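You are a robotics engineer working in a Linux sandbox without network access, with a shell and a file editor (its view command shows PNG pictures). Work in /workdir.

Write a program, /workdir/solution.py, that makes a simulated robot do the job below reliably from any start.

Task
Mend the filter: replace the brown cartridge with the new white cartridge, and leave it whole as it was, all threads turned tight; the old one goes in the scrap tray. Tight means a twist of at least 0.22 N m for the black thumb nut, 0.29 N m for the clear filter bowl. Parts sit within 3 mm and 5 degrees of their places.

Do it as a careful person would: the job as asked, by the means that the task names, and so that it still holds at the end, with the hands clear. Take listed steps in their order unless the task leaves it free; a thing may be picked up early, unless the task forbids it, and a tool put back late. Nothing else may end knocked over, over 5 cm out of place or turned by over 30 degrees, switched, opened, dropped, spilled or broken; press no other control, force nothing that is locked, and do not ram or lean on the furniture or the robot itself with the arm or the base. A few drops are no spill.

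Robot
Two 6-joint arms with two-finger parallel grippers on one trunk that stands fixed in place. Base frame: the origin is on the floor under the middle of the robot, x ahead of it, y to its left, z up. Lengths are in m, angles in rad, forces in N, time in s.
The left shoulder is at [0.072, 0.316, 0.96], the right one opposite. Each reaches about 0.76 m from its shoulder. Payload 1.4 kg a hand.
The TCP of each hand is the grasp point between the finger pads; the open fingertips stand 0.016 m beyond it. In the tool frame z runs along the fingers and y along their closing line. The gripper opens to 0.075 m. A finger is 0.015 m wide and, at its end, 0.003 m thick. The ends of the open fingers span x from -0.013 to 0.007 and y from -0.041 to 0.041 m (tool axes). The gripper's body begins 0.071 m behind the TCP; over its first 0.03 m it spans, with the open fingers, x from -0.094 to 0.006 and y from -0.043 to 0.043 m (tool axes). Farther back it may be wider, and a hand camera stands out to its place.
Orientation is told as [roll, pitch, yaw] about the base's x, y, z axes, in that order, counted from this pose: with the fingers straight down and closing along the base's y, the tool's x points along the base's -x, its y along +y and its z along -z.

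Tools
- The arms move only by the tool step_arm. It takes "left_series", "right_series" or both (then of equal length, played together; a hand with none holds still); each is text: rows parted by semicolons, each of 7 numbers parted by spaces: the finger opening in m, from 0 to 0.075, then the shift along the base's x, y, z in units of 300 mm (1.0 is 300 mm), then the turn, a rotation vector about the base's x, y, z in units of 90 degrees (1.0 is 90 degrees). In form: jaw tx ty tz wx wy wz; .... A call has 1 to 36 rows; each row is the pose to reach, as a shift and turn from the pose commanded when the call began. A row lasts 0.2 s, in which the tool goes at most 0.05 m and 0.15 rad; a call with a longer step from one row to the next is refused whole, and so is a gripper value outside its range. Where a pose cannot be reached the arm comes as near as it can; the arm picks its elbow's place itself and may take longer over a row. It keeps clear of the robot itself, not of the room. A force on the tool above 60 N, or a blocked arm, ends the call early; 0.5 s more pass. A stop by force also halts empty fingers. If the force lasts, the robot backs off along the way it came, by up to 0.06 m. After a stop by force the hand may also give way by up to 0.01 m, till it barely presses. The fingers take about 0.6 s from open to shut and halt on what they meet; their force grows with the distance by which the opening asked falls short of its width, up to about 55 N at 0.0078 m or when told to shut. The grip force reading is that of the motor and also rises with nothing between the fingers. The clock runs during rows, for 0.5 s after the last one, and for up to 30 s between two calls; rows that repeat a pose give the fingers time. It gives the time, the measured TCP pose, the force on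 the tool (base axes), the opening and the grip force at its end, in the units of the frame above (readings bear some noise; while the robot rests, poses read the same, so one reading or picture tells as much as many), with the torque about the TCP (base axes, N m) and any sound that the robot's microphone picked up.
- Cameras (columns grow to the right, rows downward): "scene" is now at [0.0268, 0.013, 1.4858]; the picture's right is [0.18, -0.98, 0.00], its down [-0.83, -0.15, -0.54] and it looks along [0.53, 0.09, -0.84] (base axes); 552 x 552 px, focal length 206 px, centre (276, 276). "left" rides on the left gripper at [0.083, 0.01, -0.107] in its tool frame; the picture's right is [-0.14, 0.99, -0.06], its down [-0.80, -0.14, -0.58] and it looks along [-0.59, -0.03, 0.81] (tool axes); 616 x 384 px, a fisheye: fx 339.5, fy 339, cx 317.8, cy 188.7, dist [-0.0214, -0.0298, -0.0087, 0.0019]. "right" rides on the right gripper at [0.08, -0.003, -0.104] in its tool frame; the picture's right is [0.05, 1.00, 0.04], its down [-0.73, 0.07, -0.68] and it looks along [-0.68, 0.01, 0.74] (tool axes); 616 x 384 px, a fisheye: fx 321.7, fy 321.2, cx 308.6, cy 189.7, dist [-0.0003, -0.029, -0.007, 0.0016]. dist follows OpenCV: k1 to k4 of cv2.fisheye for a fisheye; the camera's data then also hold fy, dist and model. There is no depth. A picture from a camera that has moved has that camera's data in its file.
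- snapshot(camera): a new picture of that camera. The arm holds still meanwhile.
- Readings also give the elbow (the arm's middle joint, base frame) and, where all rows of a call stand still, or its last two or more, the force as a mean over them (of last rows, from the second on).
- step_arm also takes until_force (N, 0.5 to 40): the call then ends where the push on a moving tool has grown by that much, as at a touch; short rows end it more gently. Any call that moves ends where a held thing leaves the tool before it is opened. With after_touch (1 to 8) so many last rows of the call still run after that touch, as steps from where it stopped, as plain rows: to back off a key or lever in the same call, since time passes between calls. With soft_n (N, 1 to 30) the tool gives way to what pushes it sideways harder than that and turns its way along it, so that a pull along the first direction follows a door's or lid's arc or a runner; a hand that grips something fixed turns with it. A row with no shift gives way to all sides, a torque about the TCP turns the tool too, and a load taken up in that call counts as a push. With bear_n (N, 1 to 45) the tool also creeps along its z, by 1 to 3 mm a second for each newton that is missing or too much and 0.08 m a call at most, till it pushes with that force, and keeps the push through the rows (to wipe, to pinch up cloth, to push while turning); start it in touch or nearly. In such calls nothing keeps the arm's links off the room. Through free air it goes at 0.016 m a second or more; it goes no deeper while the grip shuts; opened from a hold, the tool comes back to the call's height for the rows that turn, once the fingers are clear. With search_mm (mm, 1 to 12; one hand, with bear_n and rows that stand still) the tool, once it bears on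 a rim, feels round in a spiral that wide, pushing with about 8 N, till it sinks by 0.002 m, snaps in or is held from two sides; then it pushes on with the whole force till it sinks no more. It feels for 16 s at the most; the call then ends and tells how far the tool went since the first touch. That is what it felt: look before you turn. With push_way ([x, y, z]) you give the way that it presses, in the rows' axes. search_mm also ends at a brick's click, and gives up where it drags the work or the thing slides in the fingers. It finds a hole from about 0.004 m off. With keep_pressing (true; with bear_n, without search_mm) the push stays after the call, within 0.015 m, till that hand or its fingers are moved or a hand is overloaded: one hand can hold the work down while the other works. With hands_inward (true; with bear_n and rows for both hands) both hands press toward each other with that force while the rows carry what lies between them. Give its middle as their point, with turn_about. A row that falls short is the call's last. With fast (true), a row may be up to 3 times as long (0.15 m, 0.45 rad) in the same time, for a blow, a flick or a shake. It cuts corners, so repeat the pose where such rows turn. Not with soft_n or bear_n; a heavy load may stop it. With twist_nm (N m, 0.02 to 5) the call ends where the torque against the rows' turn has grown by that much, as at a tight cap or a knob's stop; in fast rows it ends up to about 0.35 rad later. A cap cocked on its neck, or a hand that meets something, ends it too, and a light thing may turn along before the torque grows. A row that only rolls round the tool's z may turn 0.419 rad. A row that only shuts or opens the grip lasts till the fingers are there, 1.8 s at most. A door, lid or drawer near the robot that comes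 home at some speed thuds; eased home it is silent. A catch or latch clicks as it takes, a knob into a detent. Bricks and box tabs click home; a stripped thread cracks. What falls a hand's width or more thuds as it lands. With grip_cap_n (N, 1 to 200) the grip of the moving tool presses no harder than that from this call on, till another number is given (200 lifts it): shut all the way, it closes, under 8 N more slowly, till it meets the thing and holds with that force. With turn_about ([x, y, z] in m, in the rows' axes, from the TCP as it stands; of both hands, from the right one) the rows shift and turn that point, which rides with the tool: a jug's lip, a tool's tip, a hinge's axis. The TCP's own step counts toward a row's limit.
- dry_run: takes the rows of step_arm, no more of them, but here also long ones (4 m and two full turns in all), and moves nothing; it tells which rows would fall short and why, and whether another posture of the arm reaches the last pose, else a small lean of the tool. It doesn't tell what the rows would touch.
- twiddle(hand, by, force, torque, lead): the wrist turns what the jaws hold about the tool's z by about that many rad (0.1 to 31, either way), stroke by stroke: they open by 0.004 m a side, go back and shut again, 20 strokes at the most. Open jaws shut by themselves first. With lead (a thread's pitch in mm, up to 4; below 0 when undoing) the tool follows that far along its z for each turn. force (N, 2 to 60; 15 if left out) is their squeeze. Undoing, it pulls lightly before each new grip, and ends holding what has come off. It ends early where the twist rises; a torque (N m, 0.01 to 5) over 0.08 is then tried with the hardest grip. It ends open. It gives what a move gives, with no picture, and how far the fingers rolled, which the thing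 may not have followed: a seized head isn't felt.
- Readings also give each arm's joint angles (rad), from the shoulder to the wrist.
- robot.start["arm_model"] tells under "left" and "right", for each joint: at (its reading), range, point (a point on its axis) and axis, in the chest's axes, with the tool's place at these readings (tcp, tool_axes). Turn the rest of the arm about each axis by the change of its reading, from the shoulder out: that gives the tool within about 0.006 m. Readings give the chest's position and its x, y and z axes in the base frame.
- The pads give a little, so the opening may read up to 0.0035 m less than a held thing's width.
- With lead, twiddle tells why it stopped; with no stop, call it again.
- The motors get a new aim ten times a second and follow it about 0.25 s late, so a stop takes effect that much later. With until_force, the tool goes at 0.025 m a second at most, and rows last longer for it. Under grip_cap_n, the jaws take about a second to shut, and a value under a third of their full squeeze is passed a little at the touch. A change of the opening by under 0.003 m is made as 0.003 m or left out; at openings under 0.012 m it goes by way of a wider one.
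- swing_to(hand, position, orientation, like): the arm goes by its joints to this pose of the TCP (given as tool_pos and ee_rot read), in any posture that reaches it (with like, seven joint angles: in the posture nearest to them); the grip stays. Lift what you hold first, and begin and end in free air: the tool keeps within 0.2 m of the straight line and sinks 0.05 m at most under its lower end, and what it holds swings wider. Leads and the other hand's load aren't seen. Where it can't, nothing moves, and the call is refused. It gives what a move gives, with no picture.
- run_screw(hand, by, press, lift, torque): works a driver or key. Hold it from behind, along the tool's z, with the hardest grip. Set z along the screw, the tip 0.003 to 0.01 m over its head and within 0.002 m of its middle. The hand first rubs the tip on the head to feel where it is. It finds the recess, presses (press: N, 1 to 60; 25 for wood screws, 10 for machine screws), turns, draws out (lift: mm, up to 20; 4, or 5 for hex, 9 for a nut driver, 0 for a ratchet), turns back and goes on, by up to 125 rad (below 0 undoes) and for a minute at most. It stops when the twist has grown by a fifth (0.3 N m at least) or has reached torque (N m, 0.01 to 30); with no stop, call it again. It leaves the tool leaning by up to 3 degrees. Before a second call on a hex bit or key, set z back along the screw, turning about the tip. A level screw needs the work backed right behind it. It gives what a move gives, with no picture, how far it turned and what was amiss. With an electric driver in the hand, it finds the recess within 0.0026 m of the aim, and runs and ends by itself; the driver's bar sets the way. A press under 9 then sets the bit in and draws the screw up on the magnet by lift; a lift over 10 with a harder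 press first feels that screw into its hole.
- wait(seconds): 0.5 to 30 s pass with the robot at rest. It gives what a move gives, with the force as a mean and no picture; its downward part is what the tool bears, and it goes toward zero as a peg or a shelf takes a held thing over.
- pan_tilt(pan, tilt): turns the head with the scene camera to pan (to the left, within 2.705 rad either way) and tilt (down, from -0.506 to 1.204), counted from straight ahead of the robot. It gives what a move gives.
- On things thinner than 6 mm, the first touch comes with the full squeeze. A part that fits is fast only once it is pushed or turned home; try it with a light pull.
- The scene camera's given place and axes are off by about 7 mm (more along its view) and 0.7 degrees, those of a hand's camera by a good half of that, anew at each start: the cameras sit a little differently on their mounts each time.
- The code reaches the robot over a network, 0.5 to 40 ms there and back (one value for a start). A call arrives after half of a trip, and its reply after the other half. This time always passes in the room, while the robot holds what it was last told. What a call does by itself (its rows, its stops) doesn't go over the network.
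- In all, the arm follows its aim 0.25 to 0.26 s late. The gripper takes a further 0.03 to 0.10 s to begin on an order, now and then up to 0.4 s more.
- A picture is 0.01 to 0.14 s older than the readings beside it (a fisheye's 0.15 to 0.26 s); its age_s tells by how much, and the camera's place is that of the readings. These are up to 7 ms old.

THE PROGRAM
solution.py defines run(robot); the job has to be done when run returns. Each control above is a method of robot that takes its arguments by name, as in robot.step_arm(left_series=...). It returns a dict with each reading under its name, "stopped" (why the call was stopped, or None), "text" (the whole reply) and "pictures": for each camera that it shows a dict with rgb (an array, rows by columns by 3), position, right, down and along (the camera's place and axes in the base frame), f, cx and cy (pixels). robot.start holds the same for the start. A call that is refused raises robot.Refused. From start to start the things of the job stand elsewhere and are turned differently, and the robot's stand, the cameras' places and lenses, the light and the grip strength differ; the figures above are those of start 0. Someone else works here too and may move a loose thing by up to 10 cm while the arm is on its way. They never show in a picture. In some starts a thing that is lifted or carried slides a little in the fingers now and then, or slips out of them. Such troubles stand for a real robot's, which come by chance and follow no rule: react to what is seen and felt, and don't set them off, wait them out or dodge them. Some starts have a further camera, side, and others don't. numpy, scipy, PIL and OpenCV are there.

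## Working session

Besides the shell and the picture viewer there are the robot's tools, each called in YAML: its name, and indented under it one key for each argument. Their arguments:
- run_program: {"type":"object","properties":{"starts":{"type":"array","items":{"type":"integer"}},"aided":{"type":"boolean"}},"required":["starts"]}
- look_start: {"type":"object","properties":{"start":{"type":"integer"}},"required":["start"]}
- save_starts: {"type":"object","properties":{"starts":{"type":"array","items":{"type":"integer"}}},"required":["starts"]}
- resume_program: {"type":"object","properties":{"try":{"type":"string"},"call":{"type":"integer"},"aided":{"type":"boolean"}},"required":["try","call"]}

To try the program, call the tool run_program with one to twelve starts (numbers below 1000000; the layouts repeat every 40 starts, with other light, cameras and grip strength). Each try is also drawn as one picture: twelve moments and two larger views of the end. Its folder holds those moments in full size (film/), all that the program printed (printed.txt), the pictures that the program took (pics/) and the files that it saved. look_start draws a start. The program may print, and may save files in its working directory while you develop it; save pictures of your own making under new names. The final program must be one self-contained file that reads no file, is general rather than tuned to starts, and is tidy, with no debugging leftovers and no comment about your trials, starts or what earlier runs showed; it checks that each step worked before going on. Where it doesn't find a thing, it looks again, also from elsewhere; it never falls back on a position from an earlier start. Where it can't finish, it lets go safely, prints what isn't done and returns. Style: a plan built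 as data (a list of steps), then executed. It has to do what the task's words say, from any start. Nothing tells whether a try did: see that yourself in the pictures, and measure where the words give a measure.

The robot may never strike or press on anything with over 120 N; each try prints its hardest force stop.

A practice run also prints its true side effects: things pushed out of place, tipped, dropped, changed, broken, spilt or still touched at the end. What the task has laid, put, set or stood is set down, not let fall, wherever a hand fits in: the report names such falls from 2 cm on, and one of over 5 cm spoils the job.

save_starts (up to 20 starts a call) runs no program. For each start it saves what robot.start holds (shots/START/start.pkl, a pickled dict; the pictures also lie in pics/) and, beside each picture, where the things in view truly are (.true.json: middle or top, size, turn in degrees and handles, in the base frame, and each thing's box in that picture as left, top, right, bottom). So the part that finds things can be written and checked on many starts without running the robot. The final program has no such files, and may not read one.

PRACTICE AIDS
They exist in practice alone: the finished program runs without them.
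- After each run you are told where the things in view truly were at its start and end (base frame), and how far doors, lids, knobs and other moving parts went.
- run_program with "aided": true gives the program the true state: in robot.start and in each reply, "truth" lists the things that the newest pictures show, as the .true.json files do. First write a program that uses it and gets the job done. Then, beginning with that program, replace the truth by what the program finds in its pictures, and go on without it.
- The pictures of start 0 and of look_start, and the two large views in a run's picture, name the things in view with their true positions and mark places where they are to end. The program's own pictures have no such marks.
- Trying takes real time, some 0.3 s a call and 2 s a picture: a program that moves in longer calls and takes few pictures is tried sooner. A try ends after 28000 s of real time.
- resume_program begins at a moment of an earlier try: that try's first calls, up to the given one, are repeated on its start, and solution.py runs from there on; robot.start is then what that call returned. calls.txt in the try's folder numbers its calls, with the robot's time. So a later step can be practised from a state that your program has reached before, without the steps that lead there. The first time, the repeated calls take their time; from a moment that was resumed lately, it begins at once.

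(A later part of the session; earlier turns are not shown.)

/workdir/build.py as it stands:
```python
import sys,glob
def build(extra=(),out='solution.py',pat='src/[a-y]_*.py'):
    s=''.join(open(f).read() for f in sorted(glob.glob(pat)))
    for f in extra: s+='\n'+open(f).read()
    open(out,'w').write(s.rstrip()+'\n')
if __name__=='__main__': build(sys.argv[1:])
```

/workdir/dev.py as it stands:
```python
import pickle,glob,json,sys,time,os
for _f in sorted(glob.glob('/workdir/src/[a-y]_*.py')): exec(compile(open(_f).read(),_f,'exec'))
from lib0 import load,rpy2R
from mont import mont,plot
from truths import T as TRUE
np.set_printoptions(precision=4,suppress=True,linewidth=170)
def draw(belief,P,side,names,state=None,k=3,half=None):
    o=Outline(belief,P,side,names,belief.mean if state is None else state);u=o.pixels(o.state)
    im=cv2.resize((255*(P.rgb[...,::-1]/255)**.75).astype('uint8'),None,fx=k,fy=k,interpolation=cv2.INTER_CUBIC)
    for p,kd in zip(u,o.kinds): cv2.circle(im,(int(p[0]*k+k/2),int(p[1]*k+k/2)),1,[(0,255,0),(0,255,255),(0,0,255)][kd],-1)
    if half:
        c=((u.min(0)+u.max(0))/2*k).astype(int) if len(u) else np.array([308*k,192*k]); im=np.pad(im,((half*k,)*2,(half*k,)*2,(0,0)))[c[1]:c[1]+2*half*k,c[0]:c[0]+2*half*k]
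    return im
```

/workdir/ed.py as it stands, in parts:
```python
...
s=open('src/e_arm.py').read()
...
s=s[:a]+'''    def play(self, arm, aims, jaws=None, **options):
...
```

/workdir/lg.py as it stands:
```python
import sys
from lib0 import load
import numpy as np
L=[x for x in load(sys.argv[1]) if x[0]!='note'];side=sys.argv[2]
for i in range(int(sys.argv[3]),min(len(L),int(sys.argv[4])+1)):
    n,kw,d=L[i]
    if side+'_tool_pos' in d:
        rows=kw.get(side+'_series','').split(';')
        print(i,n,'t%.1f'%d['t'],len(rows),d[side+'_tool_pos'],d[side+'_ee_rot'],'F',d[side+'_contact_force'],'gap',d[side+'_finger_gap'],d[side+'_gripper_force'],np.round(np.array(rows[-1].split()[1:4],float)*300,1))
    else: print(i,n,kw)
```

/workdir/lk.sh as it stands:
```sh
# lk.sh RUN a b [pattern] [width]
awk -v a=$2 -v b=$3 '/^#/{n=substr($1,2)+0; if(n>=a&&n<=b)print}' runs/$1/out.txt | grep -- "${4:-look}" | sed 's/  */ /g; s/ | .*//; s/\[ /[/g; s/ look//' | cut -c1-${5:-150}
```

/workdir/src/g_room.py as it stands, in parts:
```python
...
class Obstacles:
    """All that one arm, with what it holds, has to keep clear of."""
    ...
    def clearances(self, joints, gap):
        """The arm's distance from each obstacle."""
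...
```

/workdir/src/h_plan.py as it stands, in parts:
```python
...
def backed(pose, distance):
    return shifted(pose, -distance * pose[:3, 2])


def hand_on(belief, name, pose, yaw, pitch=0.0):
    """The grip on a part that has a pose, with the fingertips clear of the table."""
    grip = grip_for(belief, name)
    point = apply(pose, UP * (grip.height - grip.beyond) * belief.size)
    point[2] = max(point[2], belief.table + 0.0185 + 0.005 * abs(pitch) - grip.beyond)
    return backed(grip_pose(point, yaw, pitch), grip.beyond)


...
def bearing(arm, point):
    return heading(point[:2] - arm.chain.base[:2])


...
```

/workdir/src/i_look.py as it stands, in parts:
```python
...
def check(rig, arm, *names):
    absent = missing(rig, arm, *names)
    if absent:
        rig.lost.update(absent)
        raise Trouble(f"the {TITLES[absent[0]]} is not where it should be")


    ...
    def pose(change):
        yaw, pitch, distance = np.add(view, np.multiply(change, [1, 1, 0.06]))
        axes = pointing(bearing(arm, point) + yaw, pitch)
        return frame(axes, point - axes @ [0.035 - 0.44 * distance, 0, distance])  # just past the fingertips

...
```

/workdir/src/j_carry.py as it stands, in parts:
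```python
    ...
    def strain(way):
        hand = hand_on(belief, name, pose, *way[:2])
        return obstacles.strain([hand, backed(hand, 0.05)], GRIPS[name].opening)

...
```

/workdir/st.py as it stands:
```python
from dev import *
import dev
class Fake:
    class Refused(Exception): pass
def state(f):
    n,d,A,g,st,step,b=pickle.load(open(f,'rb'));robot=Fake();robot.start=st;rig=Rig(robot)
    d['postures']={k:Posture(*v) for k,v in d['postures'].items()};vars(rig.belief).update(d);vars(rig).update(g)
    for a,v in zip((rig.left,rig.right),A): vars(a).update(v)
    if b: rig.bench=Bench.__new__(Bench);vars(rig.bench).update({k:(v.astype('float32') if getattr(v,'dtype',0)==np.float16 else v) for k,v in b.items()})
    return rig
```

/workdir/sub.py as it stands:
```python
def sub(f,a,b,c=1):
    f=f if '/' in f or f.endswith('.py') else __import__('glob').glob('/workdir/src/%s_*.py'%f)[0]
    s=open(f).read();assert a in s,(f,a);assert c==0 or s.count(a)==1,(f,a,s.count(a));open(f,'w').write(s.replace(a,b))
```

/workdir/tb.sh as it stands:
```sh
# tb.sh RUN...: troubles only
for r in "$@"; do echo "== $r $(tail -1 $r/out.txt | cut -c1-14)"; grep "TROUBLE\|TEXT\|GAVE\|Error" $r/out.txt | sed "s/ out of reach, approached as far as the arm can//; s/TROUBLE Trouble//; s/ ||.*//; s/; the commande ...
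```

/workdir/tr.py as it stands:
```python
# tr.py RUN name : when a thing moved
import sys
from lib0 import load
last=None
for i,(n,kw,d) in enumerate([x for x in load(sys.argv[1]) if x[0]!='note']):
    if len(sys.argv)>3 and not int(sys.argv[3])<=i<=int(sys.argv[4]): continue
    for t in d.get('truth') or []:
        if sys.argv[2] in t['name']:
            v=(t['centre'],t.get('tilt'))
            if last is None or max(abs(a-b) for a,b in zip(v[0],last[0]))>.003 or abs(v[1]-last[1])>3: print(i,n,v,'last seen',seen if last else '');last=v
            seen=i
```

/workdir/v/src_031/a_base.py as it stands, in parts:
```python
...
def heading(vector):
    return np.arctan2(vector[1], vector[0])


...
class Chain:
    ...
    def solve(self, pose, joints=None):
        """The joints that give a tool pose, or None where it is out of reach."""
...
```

resume_program:
  try: "031_start7"
  call: 312
  aided: true

```text
start 7: the program ran to its end; ended at 1214 s after 204 calls; force stops 0; side effects: none; picture: runs/032_start7/film.png
truly, at the start (base frame, m): brass filter head middle [0.401, -0.007, 0.798], turned -117.0 degrees; white cartridge middle [0.125, -0.516, 0.779], turned -82.0 degrees; black thumb nut middle [0.401, -0.007, 0.853], turned -17.0 degrees; clear filter bowl middle [0.401, -0.007, 0.825], turned 67.0 degrees; brown cartridge middle [0.401, -0.007, 0.815], turned -117.0 degrees; scrap tray top [0.311, -0.16, 0.745], turned -98.0 degrees; scrap tray middle [0.311, -0.16, 0.754], turned -98.0 degrees; filter parts tray middle [0.236, -0.496, 0.748], turned -122.0 degrees; filter leaflet middle [0.627, -0.265, 0.877], turned -120.0 degrees
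truly, at the end (base frame, m): brass filter head middle [0.418, 0.101, 0.798], turned -70.0 degrees; white cartridge middle [0.418, 0.101, 0.815], turned -36.0 degrees; black thumb nut middle [0.418, 0.101, 0.851], turned -32.0 degrees; clear filter bowl middle [0.439, 0.216, 0.769], turned -122.0 degrees; brown cartridge middle [0.31, -0.159, 0.774], turned -105.0 degrees; scrap tray top [0.311, -0.16, 0.745], turned -98.0 degrees; grey spacer middle [0.411, -0.663, 1.45], turned -123.0 degrees
```

```bash
cd /workdir; ./tb.sh runs/032* | cut -c1-200; ./lk.sh 032_start7 312 400 "." 190 | sed 's/first .* top//' | head -50
```

```text
== runs/032_start7 real time 848.
#314 t772 ('the bowl is not where it should be') check<seen_grip<straddle<take<take_for_fitting<start_thread<screw_on
#327 t801 ('the bowl is not where it should be') check<seen_grip<straddle<turn_up<<lambda><recover<screw_on
#466 t1100 ('the bowl does not stay upright') recover<screw_on
#509 t1200 ('the bowl is not where it should be') check<seen_grip<straddle<turn_up<<lambda><recover<screw_on
#509 t1200 GAVE UP
#312 t768 STEP 11 screw the bowl on tight real 0 cpu 1 size 1.003 table 0.7394
#312 t768 choose_grip bowl -> [-0.2022 0. ]
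#314 t772 l bowl 0.09/191 0.08/188 FAIL [0.0 0.0 0.0] || bowl [0.465, 0.195, 0.769] y-117 t90
#314 t772 TROUBLE Trouble('the bowl is not where it should be') check<seen_grip<straddle<take<take_for_fitting<start_thread<screw_on || head [0.419, 0.103, 0.799] y-71 t0
#318 t778 take_stock -> None
#320 t780 search l bowl True 56  0.76/113 0.76/113 0.76/113 0.72/112 table [0.514 0.172 0.027 -0.945 -1.261 0. ] || bowl [0.465, 0.195, 0.769] y-117 t90
#322 t789 search l bowl True 42  0.71/168 0.69/167 0.52/157 0.39/165 table [0.515 0.173 0.028 -0.943 -1.259 -0. ] || bowl [0.465, 0.195, 0.769] y-117 t90
#324 t798 l bowl 0.42/192 0.39/184 [-0.2 -0.4 -0.2] || bowl [0.465, 0.195, 0.769] y-117 t90
#327 t801 l bowl 0.27/205 0.24/205 FAIL [0.0 0.0 0.0] || bowl [0.465, 0.195, 0.769] y-117 t90
#327 t801 TROUBLE Trouble('the bowl is not where it should be') check<seen_grip<straddle<turn_up<<lambda><recover<screw_on || head [0.419, 0.103, 0.799] y-71 t0
#331 t807 take_stock -> None
#333 t810 search l bowl True 42  0.74/123 0.74/123 0.70/122 0.69/123 table [0.514 0.173 0.027 -0.946 -1.253 0. ] || bowl [0.465, 0.195, 0.769] y-117 t90
#335 t817 search l bowl True 42  0.71/166 0.70/167 0.53/106 0.51/158 table [0.516 0.173 0.028 -0.938 -1.268 -0. ] || bowl [0.465, 0.195, 0.769] y-117 t90
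#337 t826 l bowl 0.43/192 0.38/185 [0.2 -0.5 -0.7] || bowl [0.465, 0.195, 0.769] y-117 t90
#340 t830 l bowl 0.28/209 0.26/208 FAIL [0.0 0.0 0.0] || bowl [0.465, 0.195, 0.769] y-117 t90
#340 t830 TROUBLE Trouble('the bowl is not where it should be') check<seen_grip<straddle<turn_up<<lambda><recover<screw_on || head [0.419, 0.103, 0.799] y-70 t0
#344 t835 take_stock -> None
#346 t838 search l bowl True 42  0.76/123 0.76/123 0.72/122 0.71/123 table [0.514 0.173 0.027 -0.945 -1.256 -0. ] || bowl [0.465, 0.195, 0.769] y-117 t90
#348 t846 search l bowl True 42  0.72/168 0.70/167 0.51/158 0.40/167 table [0.516 0.173 0.028 -0.941 -1.258 -0. ] || bowl [0.465, 0.195, 0.769] y-117 t90
#350 t855 l bowl 0.54/195 0.55/194 [0.8 -0.5 0.1] || bowl [0.465, 0.195, 0.769] y-117 t90
#353 t858 l bowl 0.39/182 0.39/178 [0.3 -0.1 -0.3] || bowl [0.465, 0.195, 0.769] y-117 t90
#354 t860 choose_parking nut -> [0.524 0.172 0.7395]
#354 t860 choose_parking bowl -> [0.452 0.22 0.7395]
#355 t862 choose_yaw bowl -> -0.5466
#357 t866 lower bowl -> -0.0011
#360 t870 lay_down -> None
#360 t870 turn_up bowl -> None
#362 t872 search l bowl True 42  0.70/118 0.70/118 0.70/118 0.68/119 table [0.489 0.196 0.028 -0.818 -1.343 -0. ] || bowl [0.438, 0.214, 0.769] y-120 t90
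#364 t880 search l bowl True 42  0.74/167 0.71/166 0.70/167 0.56/159 table [0.49 0.196 0.028 -0.813 -1.349 -0. ] || bowl [0.438, 0.214, 0.769] y-120 t90
#366 t890 l bowl 0.48/191 0.42/184 [-0.2 0.4 0.1] || bowl [0.438, 0.214, 0.769] y-120 t90
#368 t892 l bowl 0.17/209 0.28/208 FAIL [0.0 0.0 0.0] || bowl [0.438, 0.214, 0.769] y-120 t90
#368 t892 TROUBLE Trouble('the bowl is not where it should be') check<seen_grip<straddle<turn_up<<lambda><recover<screw_on || head [0.419, 0.102, 0.799] y-70 t0
#372 t897 take_stock -> None
#374 t901 search l bowl True 42  0.74/124 0.74/123 0.69/125 0.69/124 table [0.489 0.196 0.027 -0.819 -1.345 -0. ] || bowl [0.438, 0.214, 0.769] y-120 t90
#376 t908 search l bowl True 42  0.72/166 0.69/165 0.68/169 0.59/159 table [0.49 0.196 0.029 -0.813 -1.35 -0. ] || bowl [0.438, 0.214, 0.769] y-120 t90
#378 t918 l bowl 0.55/194 [0.5 -0.2 0.2] || bowl [0.438, 0.214, 0.769] y-120 t90
#380 t921 l bowl 0.40/188 0.40/185 [-0.1 -0.9 -0.1] || bowl [0.438, 0.214, 0.769] y-120 t90
#381 t922 choose_parking nut -> [0.524 0.172 0.7396]
#381 t922 choose_parking bowl -> [0.452 0.22 0.7396]
#382 t924 choose_yaw bowl -> -0.5366
#384 t928 lower bowl -> -0.0013
#387 t932 lay_down -> None
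#387 t932 turn_up bowl -> None
#389 t934 search l bowl True 42  0.70/116 0.69/118 0.66/118 0.66/118 table [0.487 0.195 0.028 -0.83 -1.339 -0. ] || bowl [0.437, 0.214, 0.769] y-119 t90
#391 t941 search l bowl True 42  0.73/166 0.70/168 0.70/165 0.55/157 table [0.489 0.195 0.029 -0.829 -1.341 -0. ] || bowl [0.437, 0.214, 0.769] y-119 t90
#393 t951 l bowl 0.58/195 [0.3 -0.1 0.3] || bowl [0.437, 0.214, 0.769] y-119 t90
#396 t954 l bowl 0.41/171 0.40/171 [0.3 0.1 0.1] || bowl [0.437, 0.214, 0.769] y-119 t90
#398 t957 choose_parking nut -> [0.524 0.172 0.7396]
#398 t957 choose_parking bowl -> [0.452 0.22 0.7396]
#399 t959 choose_yaw bowl -> -0.5374
```

```bash
cd /workdir && cat > t13.py <<'EOF'
from st import *
np.set_printoptions(precision=3)
for f in ('x327','x368'):
    rig=state('runs/032_start7/%s.pkl'%f);arm=rig.left;B=rig.belief;arm.shunned=[]
    O=Obstacles(rig,arm,['bowl']);p=B.pose('bowl');print(bearing(arm,p[:3,3]),heading(-p[:3,2]))
    for pitch in (0,.4,.6,.8):
        h=hand_on(B,'bowl',p,heading(-p[:3,2]),pitch)
        for hh in (h,backed(h,.05)):
            j=arm.solve(hh);print(pitch,'%.2f'%O.strain([hh],.072),j,None if j is None else O.clearances(j,.072))
EOF
python t13.py; python mont.py v/a.png 2 0.5 runs/032_start7/fit0{324,327}.jpg
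```

```text
-0.2730627450422268 -0.6449873341232377
0 0.61 [ 0.261  0.847  1.486  0.833  1.566 -0.41 ] [0.011 0.222 0.491 0.226 0.061 0.154 0.076 0.025 0.012 0.293 0.017 0.031 0.2  ]
0 0.00 [ 0.261  0.759  1.428  0.98   1.566 -0.41 ] [0.061 0.222 0.491 0.239 0.061 0.179 0.097 0.039 0.04  0.302 0.028 0.03  0.181]
0.4 0.55 [ 0.189  0.586  1.985  0.235  1.387 -0.454] [0.011 0.234 0.493 0.271 0.056 0.128 0.098 0.031 0.012 0.302 0.02  0.025 0.231]
0.4 0.00 [ 0.165  0.419  2.019  0.369  1.378 -0.477] [0.057 0.243 0.5   0.302 0.055 0.137 0.096 0.054 0.04  0.318 0.046 0.043 0.205]
0.6 0.50 [ 0.146  0.521  2.19  -0.083  1.282 -0.451] [0.011 0.243 0.5   0.292 0.056 0.12  0.099 0.032 0.013 0.308 0.027 0.025 0.22 ]
0.6 0.00 [ 0.102  0.325  2.261  0.051  1.26  -0.49 ] [0.053 0.255 0.512 0.33  0.05  0.113 0.097 0.065 0.039 0.328 0.057 0.054 0.202]
0.8 0.48 [ 0.096  0.517  2.365 -0.435  1.169 -0.426] [0.012 0.252 0.509 0.309 0.048 0.099 0.098 0.031 0.013 0.316 0.036 0.033 0.205]
0.8 0.27 [ 0.029  0.304  2.471 -0.308  1.125 -0.482] [0.048 0.268 0.525 0.353 0.018 0.087 0.103 0.069 0.038 0.338 0.069 0.069 0.184]
-0.2372009758858384 -0.5411483724976945
0 0.38 [ 0.229  0.744  1.681  0.741  1.567 -0.339] [0.011 0.24  0.499 0.261 0.066 0.149 0.09  0.036 0.016 0.303 0.021 0.035 0.189]
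0 0.00 [ 0.229  0.646  1.625  0.895  1.567 -0.339] [0.061 0.24  0.499 0.273 0.066 0.149 0.098 0.043 0.046 0.312 0.037 0.033 0.171]
0.4 0.21 [ 0.164  0.493  2.152  0.148  1.415 -0.38 ] [0.011 0.25  0.507 0.3   0.064 0.117 0.103 0.036 0.02  0.311 0.026 0.029 0.203]
0.4 0.00 [ 0.14   0.311  2.182  0.301  1.407 -0.402] [0.057 0.257 0.514 0.331 0.045 0.1   0.098 0.063 0.052 0.327 0.06  0.052 0.17 ]
0.6 0.26 [ 0.122  0.432  2.353 -0.179  1.325 -0.38 ] [0.012 0.256 0.513 0.321 0.054 0.094 0.099 0.045 0.019 0.317 0.037 0.037 0.199]
0.6 0.00 [ 0.08   0.214  2.421 -0.02   1.302 -0.417] [0.053 0.266 0.523 0.358 0.029 0.083 0.101 0.079 0.053 0.335 0.075 0.069 0.167]
0.8 0.30 [ 0.076  0.446  2.527 -0.549  1.226 -0.355] [0.012 0.263 0.521 0.338 0.036 0.067 0.1   0.054 0.018 0.324 0.05  0.049 0.18 ]
0.8 0.24 [ 0.008  0.202  2.634 -0.397  1.179 -0.414] [0.048 0.276 0.533 0.381 0.019 0.048 0.109 0.089 0.055 0.345 0.09  0.088 0.153]
```

View /workdir/v/a.png

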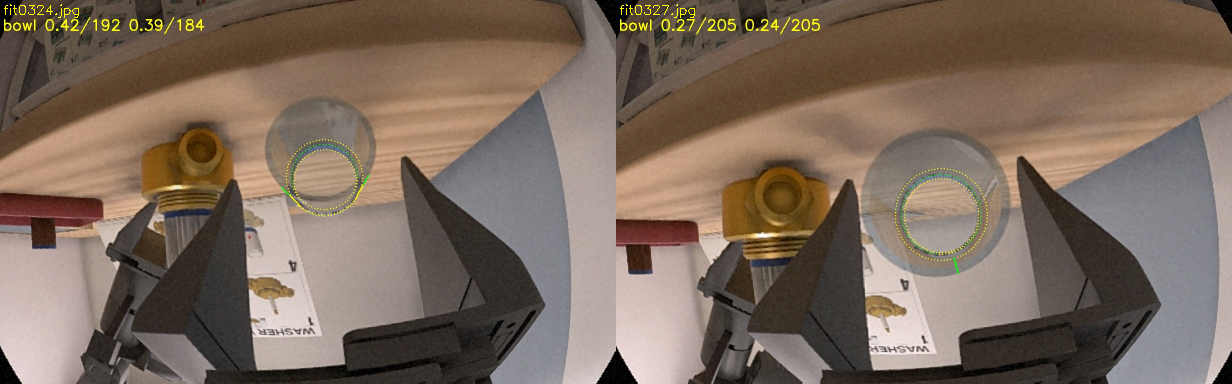

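```bash
cd /workdir && cat > e_.py <<'EOF'
from sub import sub
sub('j','''    whole = "head" if belief.parents[name] == "head" else name

    def seen_grip():
        check(rig, arm, whole)
''','''    whole = "head" if belief.parents[name] == "head" else name
    look = check if belief.upright(name) else missing  # a fallen part may show only its end

    def seen_grip():
        look(rig, arm, whole)
''')
sub('c','''    def borne_by(self''','''    def upright(self, name):
        return self.pose(name)[2, 2] > 0.85

    def borne_by(self''')
sub('j','name in rig.lost or belief.pose(name)[2, 2] < 0.9','name in rig.lost or not belief.upright(name)')
sub('j','if belief.pose(name)[2, 2] > 0.8:','if belief.upright(name):')
EOF
python e_.py && python build.py devlib.py trace.py blob.py
```

```text
(no output)
```

resume_program:
  try: "031_start7"
  call: 312
  aided: true

```text
start 7: the program ran to its end; ended at 1000 s after 104 calls; force stops 0; side effects: none; picture: runs/033_start7/film.png
truly, at the start (base frame, m): brass filter head middle [0.401, -0.007, 0.798], turned -117.0 degrees; white cartridge middle [0.125, -0.516, 0.779], turned -82.0 degrees; black thumb nut middle [0.401, -0.007, 0.853], turned -17.0 degrees; clear filter bowl middle [0.401, -0.007, 0.825], turned 67.0 degrees; brown cartridge middle [0.401, -0.007, 0.815], turned -117.0 degrees; scrap tray top [0.311, -0.16, 0.745], turned -98.0 degrees; scrap tray middle [0.311, -0.16, 0.754], turned -98.0 degrees; filter parts tray middle [0.236, -0.496, 0.748], turned -122.0 degrees; filter leaflet middle [0.627, -0.265, 0.877], turned -120.0 degrees
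truly, at the end (base frame, m): brass filter head middle [0.399, -0.008, 0.798], turned -117.0 degrees; white cartridge middle [0.399, -0.008, 0.815], turned -83.0 degrees; black thumb nut middle [0.399, -0.008, 0.851], turned -89.0 degrees; clear filter bowl middle [0.399, -0.008, 0.824], turned 89.0 degrees; brown cartridge middle [0.31, -0.159, 0.774], turned -105.0 degrees; scrap tray top [0.311, -0.16, 0.745], turned -98.0 degrees; grey spacer middle [0.411, -0.663, 1.45], turned -123.0 degrees
```

```bash
cd /workdir && ./tb.sh runs/033* | cut -c1-200; python build.py devlib.py trace.py; rm -rf v/src_034; cp -r src v/src_034; df -h . | tail -1
```

```text
== runs/033_start7 real time 445.
#314 t772 ('the bowl is not where it should be') check<seen_grip<straddle<take<take_for_fitting<start_thread<screw_on
/dev/vda        252G  4.8G   77G   6% /
```

run_program:
  starts: [37,13,15,16,17,18,19,20,22,24]
  aided: true

```text
start 37: the program ran to its end; ended at 1262 s after 532 calls; force stops 0; side effects: none; picture: runs/034_start37/film.png
truly, at the start (base frame, m): brass filter head middle [0.483, 0.077, 0.787], turned -144.0 degrees; black thumb nut middle [0.483, 0.077, 0.839], turned 75.0 degrees; clear filter bowl middle [0.483, 0.077, 0.812], turned -144.0 degrees; brown cartridge middle [0.483, 0.077, 0.803], turned -144.0 degrees; scrap tray top [0.325, -0.161, 0.736], turned -91.0 degrees; scrap tray middle [0.325, -0.161, 0.745], turned -91.0 degrees; filter parts tray middle [0.247, -0.451, 0.739], turned -133.0 degrees; filter leaflet middle [0.623, -0.238, 0.865], turned -123.0 degrees
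truly, at the end (base frame, m): brass filter head middle [0.481, 0.076, 0.787], turned -144.0 degrees; white cartridge middle [0.481, 0.077, 0.803], turned -97.0 degrees; black thumb nut middle [0.481, 0.076, 0.838], turned -80.0 degrees; clear filter bowl middle [0.481, 0.076, 0.812], turned -106.0 degrees; brown cartridge middle [0.326, -0.163, 0.764], turned -4.0 degrees; scrap tray top [0.325, -0.161, 0.736], turned -91.0 degrees; grey spacer middle [0.418, -0.646, 1.441], turned -126.0 degrees

start 13: the program ran to its end; ended at 849 s after 361 calls; force stops 0; side effects: none; picture: runs/034_start13/film.png
truly, at the start (base frame, m): brass filter head middle [0.365, 0.255, 0.791], turned -91.0 degrees; white cartridge middle [0.456, -0.282, 0.771], turned 114.0 degrees; black thumb nut middle [0.365, 0.255, 0.847], turned 73.0 degrees; clear filter bowl middle [0.365, 0.255, 0.818], turned 75.0 degrees; brown cartridge middle [0.365, 0.255, 0.808], turned -91.0 degrees; scrap tray top [0.409, 0.07, 0.736], turned -88.0 degrees; scrap tray middle [0.409, 0.07, 0.743], turned -88.0 degrees; filter leaflet middle [0.646, 0.198, 0.862], turned -86.0 degrees; filter parts tray middle [0.543, -0.202, 0.739], turned -107.0 degrees
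truly, at the end (base frame, m): brass filter head middle [0.369, 0.256, 0.791], turned -92.0 degrees; white cartridge middle [0.37, 0.256, 0.808], turned 86.0 degrees; black thumb nut middle [0.369, 0.256, 0.845], turned 123.0 degrees; clear filter bowl middle [0.369, 0.256, 0.817], turned -88.0 degrees; brown cartridge middle [0.408, 0.068, 0.766], turned -74.0 degrees; scrap tray top [0.409, 0.07, 0.736], turned -88.0 degrees

start 15: the program ran to its end; ended at 921 s after 418 calls; force stops 0; side effects: none; picture: runs/034_start15/film.png
truly, at the start (base frame, m): brass filter head middle [0.423, 0.315, 0.798], turned -74.0 degrees; white cartridge middle [0.613, -0.159, 0.779], turned -149.0 degrees; black thumb nut middle [0.423, 0.315, 0.85], turned -29.0 degrees; clear filter bowl middle [0.423, 0.315, 0.822], turned -74.0 degrees; brown cartridge middle [0.423, 0.315, 0.814], turned -74.0 degrees; scrap tray top [0.566, 0.138, 0.746], turned 25.0 degrees; scrap tray middle [0.566, 0.138, 0.754], turned 25.0 degrees
truly, at the end (base frame, m): brass filter head middle [0.425, 0.313, 0.798], turned -74.0 degrees; white cartridge middle [0.425, 0.313, 0.814], turned -133.0 degrees; black thumb nut middle [0.425, 0.313, 0.849], turned -106.0 degrees; clear filter bowl middle [0.425, 0.313, 0.822], turned 117.0 degrees; brown cartridge middle [0.563, 0.137, 0.774], turned -60.0 degrees; scrap tray top [0.566, 0.138, 0.746], turned 25.0 degrees

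start 16: the program ran to its end; ended at 1355 s after 508 calls; force stops 0; side effects: none; picture: runs/034_start16/film.png
truly, at the start (base frame, m): brass filter head middle [0.439, 0.227, 0.8], turned -78.0 degrees; white cartridge middle [0.499, -0.213, 0.78], turned 161.0 degrees; black thumb nut middle [0.439, 0.227, 0.854], turned 1.0 degrees; clear filter bowl middle [0.439, 0.227, 0.827], turned 61.0 degrees; brown cartridge middle [0.439, 0.227, 0.816], turned -78.0 degrees; scrap tray top [0.497, 0.072, 0.745], turned -73.0 degrees; scrap tray middle [0.497, 0.072, 0.754], turned -73.0 degrees; filter leaflet middle [0.654, 0.265, 0.873], turned -76.0 degrees; filter parts tray middle [0.579, -0.174, 0.748], turned -87.0 degrees
truly, at the end (base frame, m): brass filter head middle [0.439, 0.227, 0.8], turned -78.0 degrees; white cartridge middle [0.439, 0.227, 0.816], turned 108.0 degrees; black thumb nut middle [0.439, 0.227, 0.854], turned 2.0 degrees; clear filter bowl middle [0.439, 0.227, 0.826], turned 82.0 degrees; brown cartridge middle [0.502, 0.073, 0.775], turned -29.0 degrees; scrap tray top [0.497, 0.072, 0.745], turned -73.0 degrees; grey spacer middle [0.677, 0.414, 1.449], turned -77.0 degrees

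start 17: the program ran to its end; ended at 858 s after 375 calls; force stops 0; side effects: none; picture: runs/034_start17/film.png
truly, at the start (base frame, m): brass filter head middle [0.451, 0.34, 0.801], turned -93.0 degrees; white cartridge middle [0.549, -0.186, 0.782], turned 165.0 degrees; black thumb nut middle [0.451, 0.34, 0.856], turned -125.0 degrees; clear filter bowl middle [0.451, 0.34, 0.828], turned 66.0 degrees; brown cartridge middle [0.451, 0.34, 0.818], turned -93.0 degrees; scrap tray top [0.414, 0.138, 0.747], turned -88.0 degrees; scrap tray middle [0.414, 0.138, 0.755], turned -88.0 degrees; filter parts tray middle [0.593, -0.091, 0.75], turned -86.0 degrees
truly, at the end (base frame, m): brass filter head middle [0.452, 0.342, 0.801], turned -93.0 degrees; white cartridge middle [0.452, 0.341, 0.818], turned 69.0 degrees; black thumb nut middle [0.452, 0.342, 0.855], turned 53.0 degrees; clear filter bowl middle [0.452, 0.342, 0.827], turned 52.0 degrees; brown cartridge middle [0.414, 0.134, 0.776], turned -26.0 degrees; scrap tray top [0.414, 0.138, 0.747], turned -88.0 degrees

start 18: the program ran to its end; ended at 968 s after 385 calls; force stops 0; side effects: none; picture: runs/034_start18/film.png
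truly, at the start (base frame, m): brass filter head middle [0.483, 0.246, 0.804], turned -109.0 degrees; white cartridge middle [0.435, -0.378, 0.784], turned 135.0 degrees; black thumb nut middle [0.483, 0.246, 0.86], turned -138.0 degrees; clear filter bowl middle [0.483, 0.246, 0.83], turned -109.0 degrees; brown cartridge middle [0.483, 0.246, 0.821], turned -109.0 degrees; scrap tray top [0.453, -0.022, 0.75], turned 64.0 degrees; scrap tray middle [0.453, -0.022, 0.758], turned 64.0 degrees; hall door middle [0.01, 0.73, 1.011], turned to 0.0 degrees (shut 0.0, open 100.0); filter parts tray middle [0.555, -0.297, 0.753], turned -98.0 degrees
truly, at the end (base frame, m): brass filter head middle [0.483, 0.245, 0.804], turned -108.0 degrees; white cartridge middle [0.484, 0.245, 0.821], turned -31.0 degrees; black thumb nut middle [0.483, 0.245, 0.857], turned -137.0 degrees; clear filter bowl middle [0.483, 0.245, 0.83], turned 103.0 degrees; brown cartridge middle [0.457, -0.027, 0.779], turned -32.0 degrees; scrap tray top [0.453, -0.022, 0.75], turned 64.0 degrees; grey spacer middle [0.723, -0.39, 1.457], turned -103.0 degrees
truly, parts that move: hall door turns from 0 (shut) to 100 (open) degrees: 0 at the start, 0 to 0 on the way, 0 at the end

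start 19: the program ran to its end; ended at 936 s after 393 calls; force stops 0; side effects: none; picture: runs/034_start19/film.png
truly, at the start (base frame, m): brass filter head middle [0.472, 0.206, 0.795], turned -173.0 degrees; white cartridge middle [0.561, -0.275, 0.775], turned 13.0 degrees; black thumb nut middle [0.472, 0.206, 0.85], turned -2.0 degrees; clear filter bowl middle [0.472, 0.206, 0.823], turned 13.0 degrees; brown cartridge middle [0.472, 0.206, 0.812], turned -173.0 degrees; scrap tray top [0.502, 0.024, 0.741], turned -105.0 degrees; scrap tray middle [0.502, 0.024, 0.749], turned -105.0 degrees
truly, at the end (base frame, m): brass filter head middle [0.473, 0.205, 0.795], turned -173.0 degrees; white cartridge middle [0.472, 0.204, 0.812], turned 117.0 degrees; black thumb nut middle [0.473, 0.205, 0.849], turned -122.0 degrees; clear filter bowl middle [0.473, 0.205, 0.821], turned -105.0 degrees; brown cartridge middle [0.498, 0.024, 0.771], turned 137.0 degrees; scrap tray top [0.502, 0.024, 0.741], turned -105.0 degrees

start 20: the program ran to its end; ended at 996 s after 385 calls; force stops 0; side effects: none; picture: runs/034_start20/film.png
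truly, at the start (base frame, m): brass filter head middle [0.483, 0.281, 0.79], turned -135.0 degrees; white cartridge middle [0.424, -0.242, 0.773], turned -62.0 degrees; black thumb nut middle [0.483, 0.281, 0.841], turned -135.0 degrees; clear filter bowl middle [0.483, 0.281, 0.815], turned -135.0 degrees; brown cartridge middle [0.483, 0.281, 0.806], turned -135.0 degrees; scrap tray top [0.496, 0.049, 0.74], turned -83.0 degrees; scrap tray middle [0.496, 0.049, 0.749], turned -83.0 degrees; filter leaflet middle [0.699, 0.236, 0.859], turned -91.0 degrees; filter parts tray middle [0.512, -0.211, 0.743], turned -88.0 degrees
truly, at the end (base frame, m): brass filter head middle [0.482, 0.282, 0.79], turned -134.0 degrees; white cartridge middle [0.482, 0.281, 0.806], turned -33.0 degrees; black thumb nut middle [0.482, 0.282, 0.841], turned -112.0 degrees; clear filter bowl middle [0.482, 0.282, 0.815], turned -34.0 degrees; brown cartridge middle [0.498, 0.046, 0.768], turned -169.0 degrees; scrap tray top [0.496, 0.049, 0.74], turned -83.0 degrees

start 22: the program ran to its end; ended at 851 s after 361 calls; force stops 0; side effects: none; picture: runs/034_start22/film.png
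truly, at the start (base frame, m): brass filter head middle [0.519, 0.135, 0.796], turned -120.0 degrees; white cartridge middle [0.5, -0.348, 0.777], turned -173.0 degrees; black thumb nut middle [0.519, 0.135, 0.848], turned 11.0 degrees; clear filter bowl middle [0.519, 0.135, 0.821], turned -120.0 degrees; brown cartridge middle [0.519, 0.135, 0.812], turned -120.0 degrees; scrap tray top [0.5, -0.027, 0.744], turned -165.0 degrees; scrap tray middle [0.5, -0.027, 0.753], turned -165.0 degrees; filter parts tray middle [0.615, -0.295, 0.746], turned -95.0 degrees
truly, at the end (base frame, m): brass filter head middle [0.518, 0.135, 0.796], turned -120.0 degrees; white cartridge middle [0.518, 0.135, 0.812], turned 95.0 degrees; black thumb nut middle [0.518, 0.135, 0.847], turned -45.0 degrees; clear filter bowl middle [0.518, 0.135, 0.821], turned -20.0 degrees; brown cartridge middle [0.504, -0.025, 0.773], turned -83.0 degrees; scrap tray top [0.5, -0.027, 0.744], turned -165.0 degrees

start 24: the program ran to its end; ended at 198 s after 128 calls; force stops 0; side effects: none; picture: runs/034_start24/film.png
truly, at the start (base frame, m): brass filter head middle [0.513, 0.299, 0.795], turned -58.0 degrees; white cartridge middle [0.424, -0.233, 0.775], turned -38.0 degrees; black thumb nut middle [0.513, 0.299, 0.85], turned 144.0 degrees; clear filter bowl middle [0.513, 0.299, 0.821], turned -58.0 degrees; brown cartridge middle [0.513, 0.299, 0.812], turned -58.0 degrees; scrap tray top [0.453, 0.083, 0.741], turned 175.0 degrees; scrap tray middle [0.453, 0.083, 0.749], turned 175.0 degrees; hall door middle [-0.063, 0.795, 1.003], turned to 0.0 degrees (shut 0.0, open 100.0); filter parts tray middle [0.534, -0.181, 0.744], turned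 -103.0 degrees
truly, at the end (base frame, m): brass filter head middle [0.441, 0.263, 0.795], turned -6.0 degrees; white cartridge middle [0.424, -0.233, 0.775], turned -38.0 degrees; black thumb nut middle [0.441, 0.263, 0.85], turned -164.0 degrees; clear filter bowl middle [0.441, 0.263, 0.821], turned -6.0 degrees; brown cartridge middle [0.441, 0.263, 0.812], turned -7.0 degrees; scrap tray top [0.453, 0.083, 0.741], turned 175.0 degrees
truly, parts that move: hall door turns from 0 (shut) to 100 (open) degrees: 0 at the start, 0 to 0 on the way, 0 at the end
```

```bash
cd /workdir; ./tb.sh runs/034* | cut -c1-170
```

```text
== runs/034_start13 real time 1506
== runs/034_start15 real time 1703
#67 t128   TEXT None ["left hand: row 1 (row 1: the arm can't take that pose from this posture; short by 0.0 m and 0.052 rad)"]
#153 t343   TEXT None ["left hand: row 1 (row 1: the arm can't take that pose from this posture; short by 0.0 m and 0.07 rad)"]
#156 t351   TEXT None ["left hand: row 1 (row 1: the arm can't take that pose from this posture; short by 0.0 m and 0.052 rad)"]
== runs/034_start16 real time 3000
#81 t186   TEXT stopped in row 18 (left hand): the held thing left the tool
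#82 t187 ('stopped in row 18 (left hand): the held thing left the tool
#210 t577 ('the bowl is not between the fingers') close_on<turn_up<<lambda><recover<take_off
== runs/034_start17 real time 1516
#241 t503 ('the thumb nut has not caught its thread') start_thread<screw_on
== runs/034_start18 real time 1666
== runs/034_start19 real time 1721
#100 t232   TEXT None ["left hand: row 1 (row 1: the arm can't take that pose from this posture; short by 0.0 m and 0.052 rad)"]
== runs/034_start20 real time 1750
#191 t507 ('the white cartridge is not where it should be') check<seen_grip<straddle<take<take_for_fitting<fit_cartridge
== runs/034_start22 real time 1521
#179 t440 ('the white cartridge is not where it should be') check<seen_grip<straddle<take<take_for_fitting<fit_cartridge
== runs/034_start24 real time 295.
#65 t122   TEXT None ['left hand: row 4 (row 4: the arm would meet the other arm; short by 0.005 m and 0.017 rad)']
#67 t123   TEXT None ['left hand: row 1 (row 1: the arm would meet the other arm; short by 0.006 m and 0.0 rad)']
#68 t124 ('the left arm has fallen short') send<send<play<follow<glide<reach<straddle<unscrew<take_off
#75 t133   TEXT None ['left hand: row 4 (row 4: the arm would meet the other arm; short by 0.005 m and 0.0 rad)']
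#77 t134   TEXT None ['left hand: row 1 (row 1: the arm would meet the other arm; short by 0.006 m and 0.0 rad)']
#78 t135 ('the left arm has fallen short') send<send<play<follow<glide<reach<straddle<unscrew<take_off
#85 t144   TEXT None ['left hand: row 4 (row 4: the arm would meet the other arm; short by 0.006 m and 0.017 rad)']
#87 t146   TEXT None ['left hand: row 1 (row 1: the arm would meet the other arm; short by 0.006 m and 0.017 rad)']
#88 t146 ('the left arm has fallen short') send<send<play<follow<glide<reach<straddle<unscrew<take_off
#95 t155   TEXT None ['left hand: row 4 (row 4: the arm would meet the other arm; short by 0.006 m and 0.017 rad)']
#97 t156   TEXT None ['left hand: row 1 (row 1: the arm would meet the other arm; short by 0.006 m and 0.017 rad)']
#98 t157 ('the left arm has fallen short') send<send<play<follow<glide<reach<straddle<unscrew<take_off
== runs/034_start37 real time 2510
#107 t253 ('the thumb nut is not between the fingers') stroke<<lambda><unscrew<take_off
#276 t628   TEXT None ["right hand: row 4 (row 4: the arm would meet the robot's body; short by 0.01 m and 0.017 rad)"]
```

```bash
cd /workdir && ./lk.sh 034_start24 14 68 "station\|STEP\| head 0" 140 | tail -16; python lg.py runs/034_start24 left 65 65;  python lg.py runs/034_start24 right 65 65; echo; ./lk.sh 034_start16 72 110 "." 150 | sed 's/first .* top//' | head -30; python tr.py runs/034_start16 bowl 70 110
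```

```text
#19 t39 l head 0.51/714 0.51/715 [-0.2 -0.5 0.4] old[-0.0 -0.0] nut[104.4] bowl[33.7] || head [0.513, 0.299, 0.795] y-58 t0
#26 t49 l head 0.52/704 0.52/703 0.52/703 0.31/687 0.18/655 [-0.0 -0.0 0.1] old[-0.0 -0.0] nut[104.5] bowl[33.7] hand [2.9 0.3 -102.7 1.4 1.
#28 t58 l head 0.57/703 [0.0 -0.0 0.0] old[-0.0 -0.0] nut[104.5] bowl[33.8] hand [2.8 0.2 -102.8 1.3 2.9] head [0.0 0.0 0.0 -1.6 8.8] || hea
#39 t69 l head 0.57/540 [-0.2 0.0 -0.6] old[-0.0 -0.0] nut[104.5] bowl[33.8] || head [0.441, 0.262, 0.795] y-7 t0
#41 t74 l head 0.58/485 [1.6 -0.7 0.0] old[-0.0 -0.0] nut[104.5] bowl[33.8] || head [0.441, 0.262, 0.795] y-7 t0
#43 t78 l head 0.60/505 [-0.3 0.3 -0.2] old[-0.0 -0.0] nut[104.5] bowl[33.8] || head [0.441, 0.262, 0.795] y-7 t0
#45 t82 l head 0.70/415 [1.3 -0.2 1.0] old[-0.0 -0.0] nut[104.5] bowl[33.8] || head [0.441, 0.262, 0.795] y-7 t0
#45 t82 STEP 3 hold the filter's head real 123 cpu 14 size 0.995 table 0.7402
#48 t92 r head 0.73/458 [19.1 -3.8 -5.4] old[-0.0 -0.0] nut[104.5] bowl[33.7] || head [0.441, 0.262, 0.795] y-7 t0
#50 t96 r head 0.69/437 [2.4 1.3 0.5] old[-0.0 -0.0] nut[104.5] bowl[33.7] || head [0.441, 0.262, 0.795] y-7 t0
#52 t99 r head 0.69/480 [0.0 0.9 -0.0] old[-0.0 -0.0] nut[104.4] bowl[33.7] || head [0.441, 0.262, 0.795] y-7 t0
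#54 t104 r head 0.65/415 [-2.3 -0.7 0.9] old[-0.0 -0.1] nut[104.4] bowl[33.7] || head [0.441, 0.262, 0.795] y-7 t0
#56 t107 r head 0.58/507 [2.6 -1.5 0.1] old[-0.0 -0.1] nut[104.4] bowl[33.7] || head [0.441, 0.262, 0.795] y-7 t0
#62 t114 r head 0.51/651 0.51/650 [-0.0 -1.3 0.2] old[-0.0 -0.0] nut[104.5] bowl[33.7] || head [0.441, 0.263, 0.795] y-8 t0
#62 t114 STEP 4 unscrew the bowl and set it aside real 155 cpu 18 size 1.002 table 0.7405
#64 t120 l head 0.55/509 0.54/511 [1.5 -0.6 0.5] old[-0.0 -0.0] nut[104.5] bowl[33.7] || head [0.441, 0.263, 0.795] y-8 t0
65 step_arm t121.6 7 [0.4394, 0.261, 0.8544] [-0.029, 0.007, 0.333] F [-0.5, 0.6, 3.0] gap 0.0717 0.0 [ -7.1   2.3 -60.1]
65 step_arm t121.6 1 [0.3922, 0.2584, 0.7577] [-0.489, 0.26, 2.868] F [-4.7, -8.3, 1.4] gap 0.0252 55.8 []

#72 t160 stroke bowl 0.06>1.81 jaw 12.0 gap 56.6 rise 1.6 lag6 28 Tz -0.12 gf 14.4 off [-0.0 1.1] R [-0.0 0.0 -0.0 0.0 0.0 0.0] [25.2]
#73 t166 stroke bowl 0.06>1.81 jaw 12.0 gap 55.7 rise 1.3 lag6 17 Tz -0.08 gf 12.4 off [-0.9 0.9] R [-0.1 0.1 0.2 1.0 -1.3 3.0] [25.2]
#74 t166 l head 0.50/685 0.50/685 [-0.1 0.6 -0.2] old[0.0 -0.1] nut[103.0] bowl[42.7] || head [0.304, 0.301, 0.8] y-48 t0
#75 t173 stroke bowl 0.06>1.81 jaw 12.0 gap 56.6 rise 6.5 lag6 15 Tz -0.05 gf 14.8 off [2.1 0.1] R [0.1 -0.0 -0.1 -0.6 0.2 -1.8] [25.2]
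#78 t178 comes_off bowl -> True
#78 t178 choose_parking nut -> [0.344 0.412 0.74 ]
#78 t178 choose_parking bowl -> [0.392 0.52 0.74 ]
#80 t181 l bowl 0.66/240 [0.6 -0.0 0.8] hand [2.6 0.1 -81.0 2.7 -3.9] head [-1.7 -0.4 131.3 4.6 7.0] || bowl [0.301, 0.3, 0.922] y12 t1
#80 t181 choose_yaw bowl -> 0.8853
#81 t186 TEXT stopped in row 18 (left hand): the held thing left the tool; the commanded pose is now the measured one ['stopped in row 18 (left hand):
#82 t187 TROUBLE Trouble('stopped in row 18 (left hand): the held thing left the tool; the commanded pose is now the measured one') send<play<follow<t
#86 t192 take_stock -> None
#88 t194 search l bowl True 56  0.80/127 0.80/126 0.66/130 0.66/130 table [0.403 0.434 0.03 0.968 1.261 0. ] || bowl [0.452, 0.396, 
#90 t204 search l bowl True 56  0.89/184 0.89/182 0.78/186 0.78/185 table [0.4 0.432 0.032 0.959 1.271 0.001] || bowl [0.452, 0.396,
#92 t218 l bowl 0.69/255 [-1.5 -1.3 1.1] || bowl [0.452, 0.396, 0.77] y54 t90
#94 t220 l bowl 0.55/435 [-0.4 -0.7 -0.4] || bowl [0.452, 0.396, 0.77] y54 t90
#96 t223 choose_parking nut -> [0.344 0.412 0.7407]
#96 t223 choose_parking bowl -> [0.392 0.52 0.7407]
#100 t229 choose_yaw bowl -> -0.4972
#102 t234 lower bowl -> 0.0011
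#105 t238 lay_down -> None
#105 t238 turn_up bowl -> None
#107 t241 search l bowl True 56  0.83/111 0.82/111 0.66/111 0.66/111 table [0.353 0.553 0.031 0.743 1.421 -0. ] || bowl [0.409, 0.52
#109 t252 search l bowl True 56  0.82/153 0.68/153 0.68/152 0.68/147 table [0.353 0.553 0.032 0.756 1.387 0. ] || bowl [0.409, 0.522
70 step_arm ([0.304, 0.301, 0.832], 0) last seen 
75 step_arm ([0.306, 0.301, 0.841], 0) last seen 74
77 step_arm ([0.304, 0.3, 0.848], 0) last seen 76
78 step_arm ([0.302, 0.3, 0.855], 0) last seen 77
79 step_arm ([0.301, 0.3, 0.922], 1) last seen 78
81 step_arm ([0.452, 0.396, 0.77], 90) last seen 80
97 step_arm ([0.448, 0.396, 0.781], 91) last seen 96
100 step_arm ([0.449, 0.396, 0.785], 91) last seen 99
101 step_arm ([0.408, 0.521, 0.793], 90) last seen 100
102 step_arm ([0.409, 0.522, 0.77], 90) last seen 101
```

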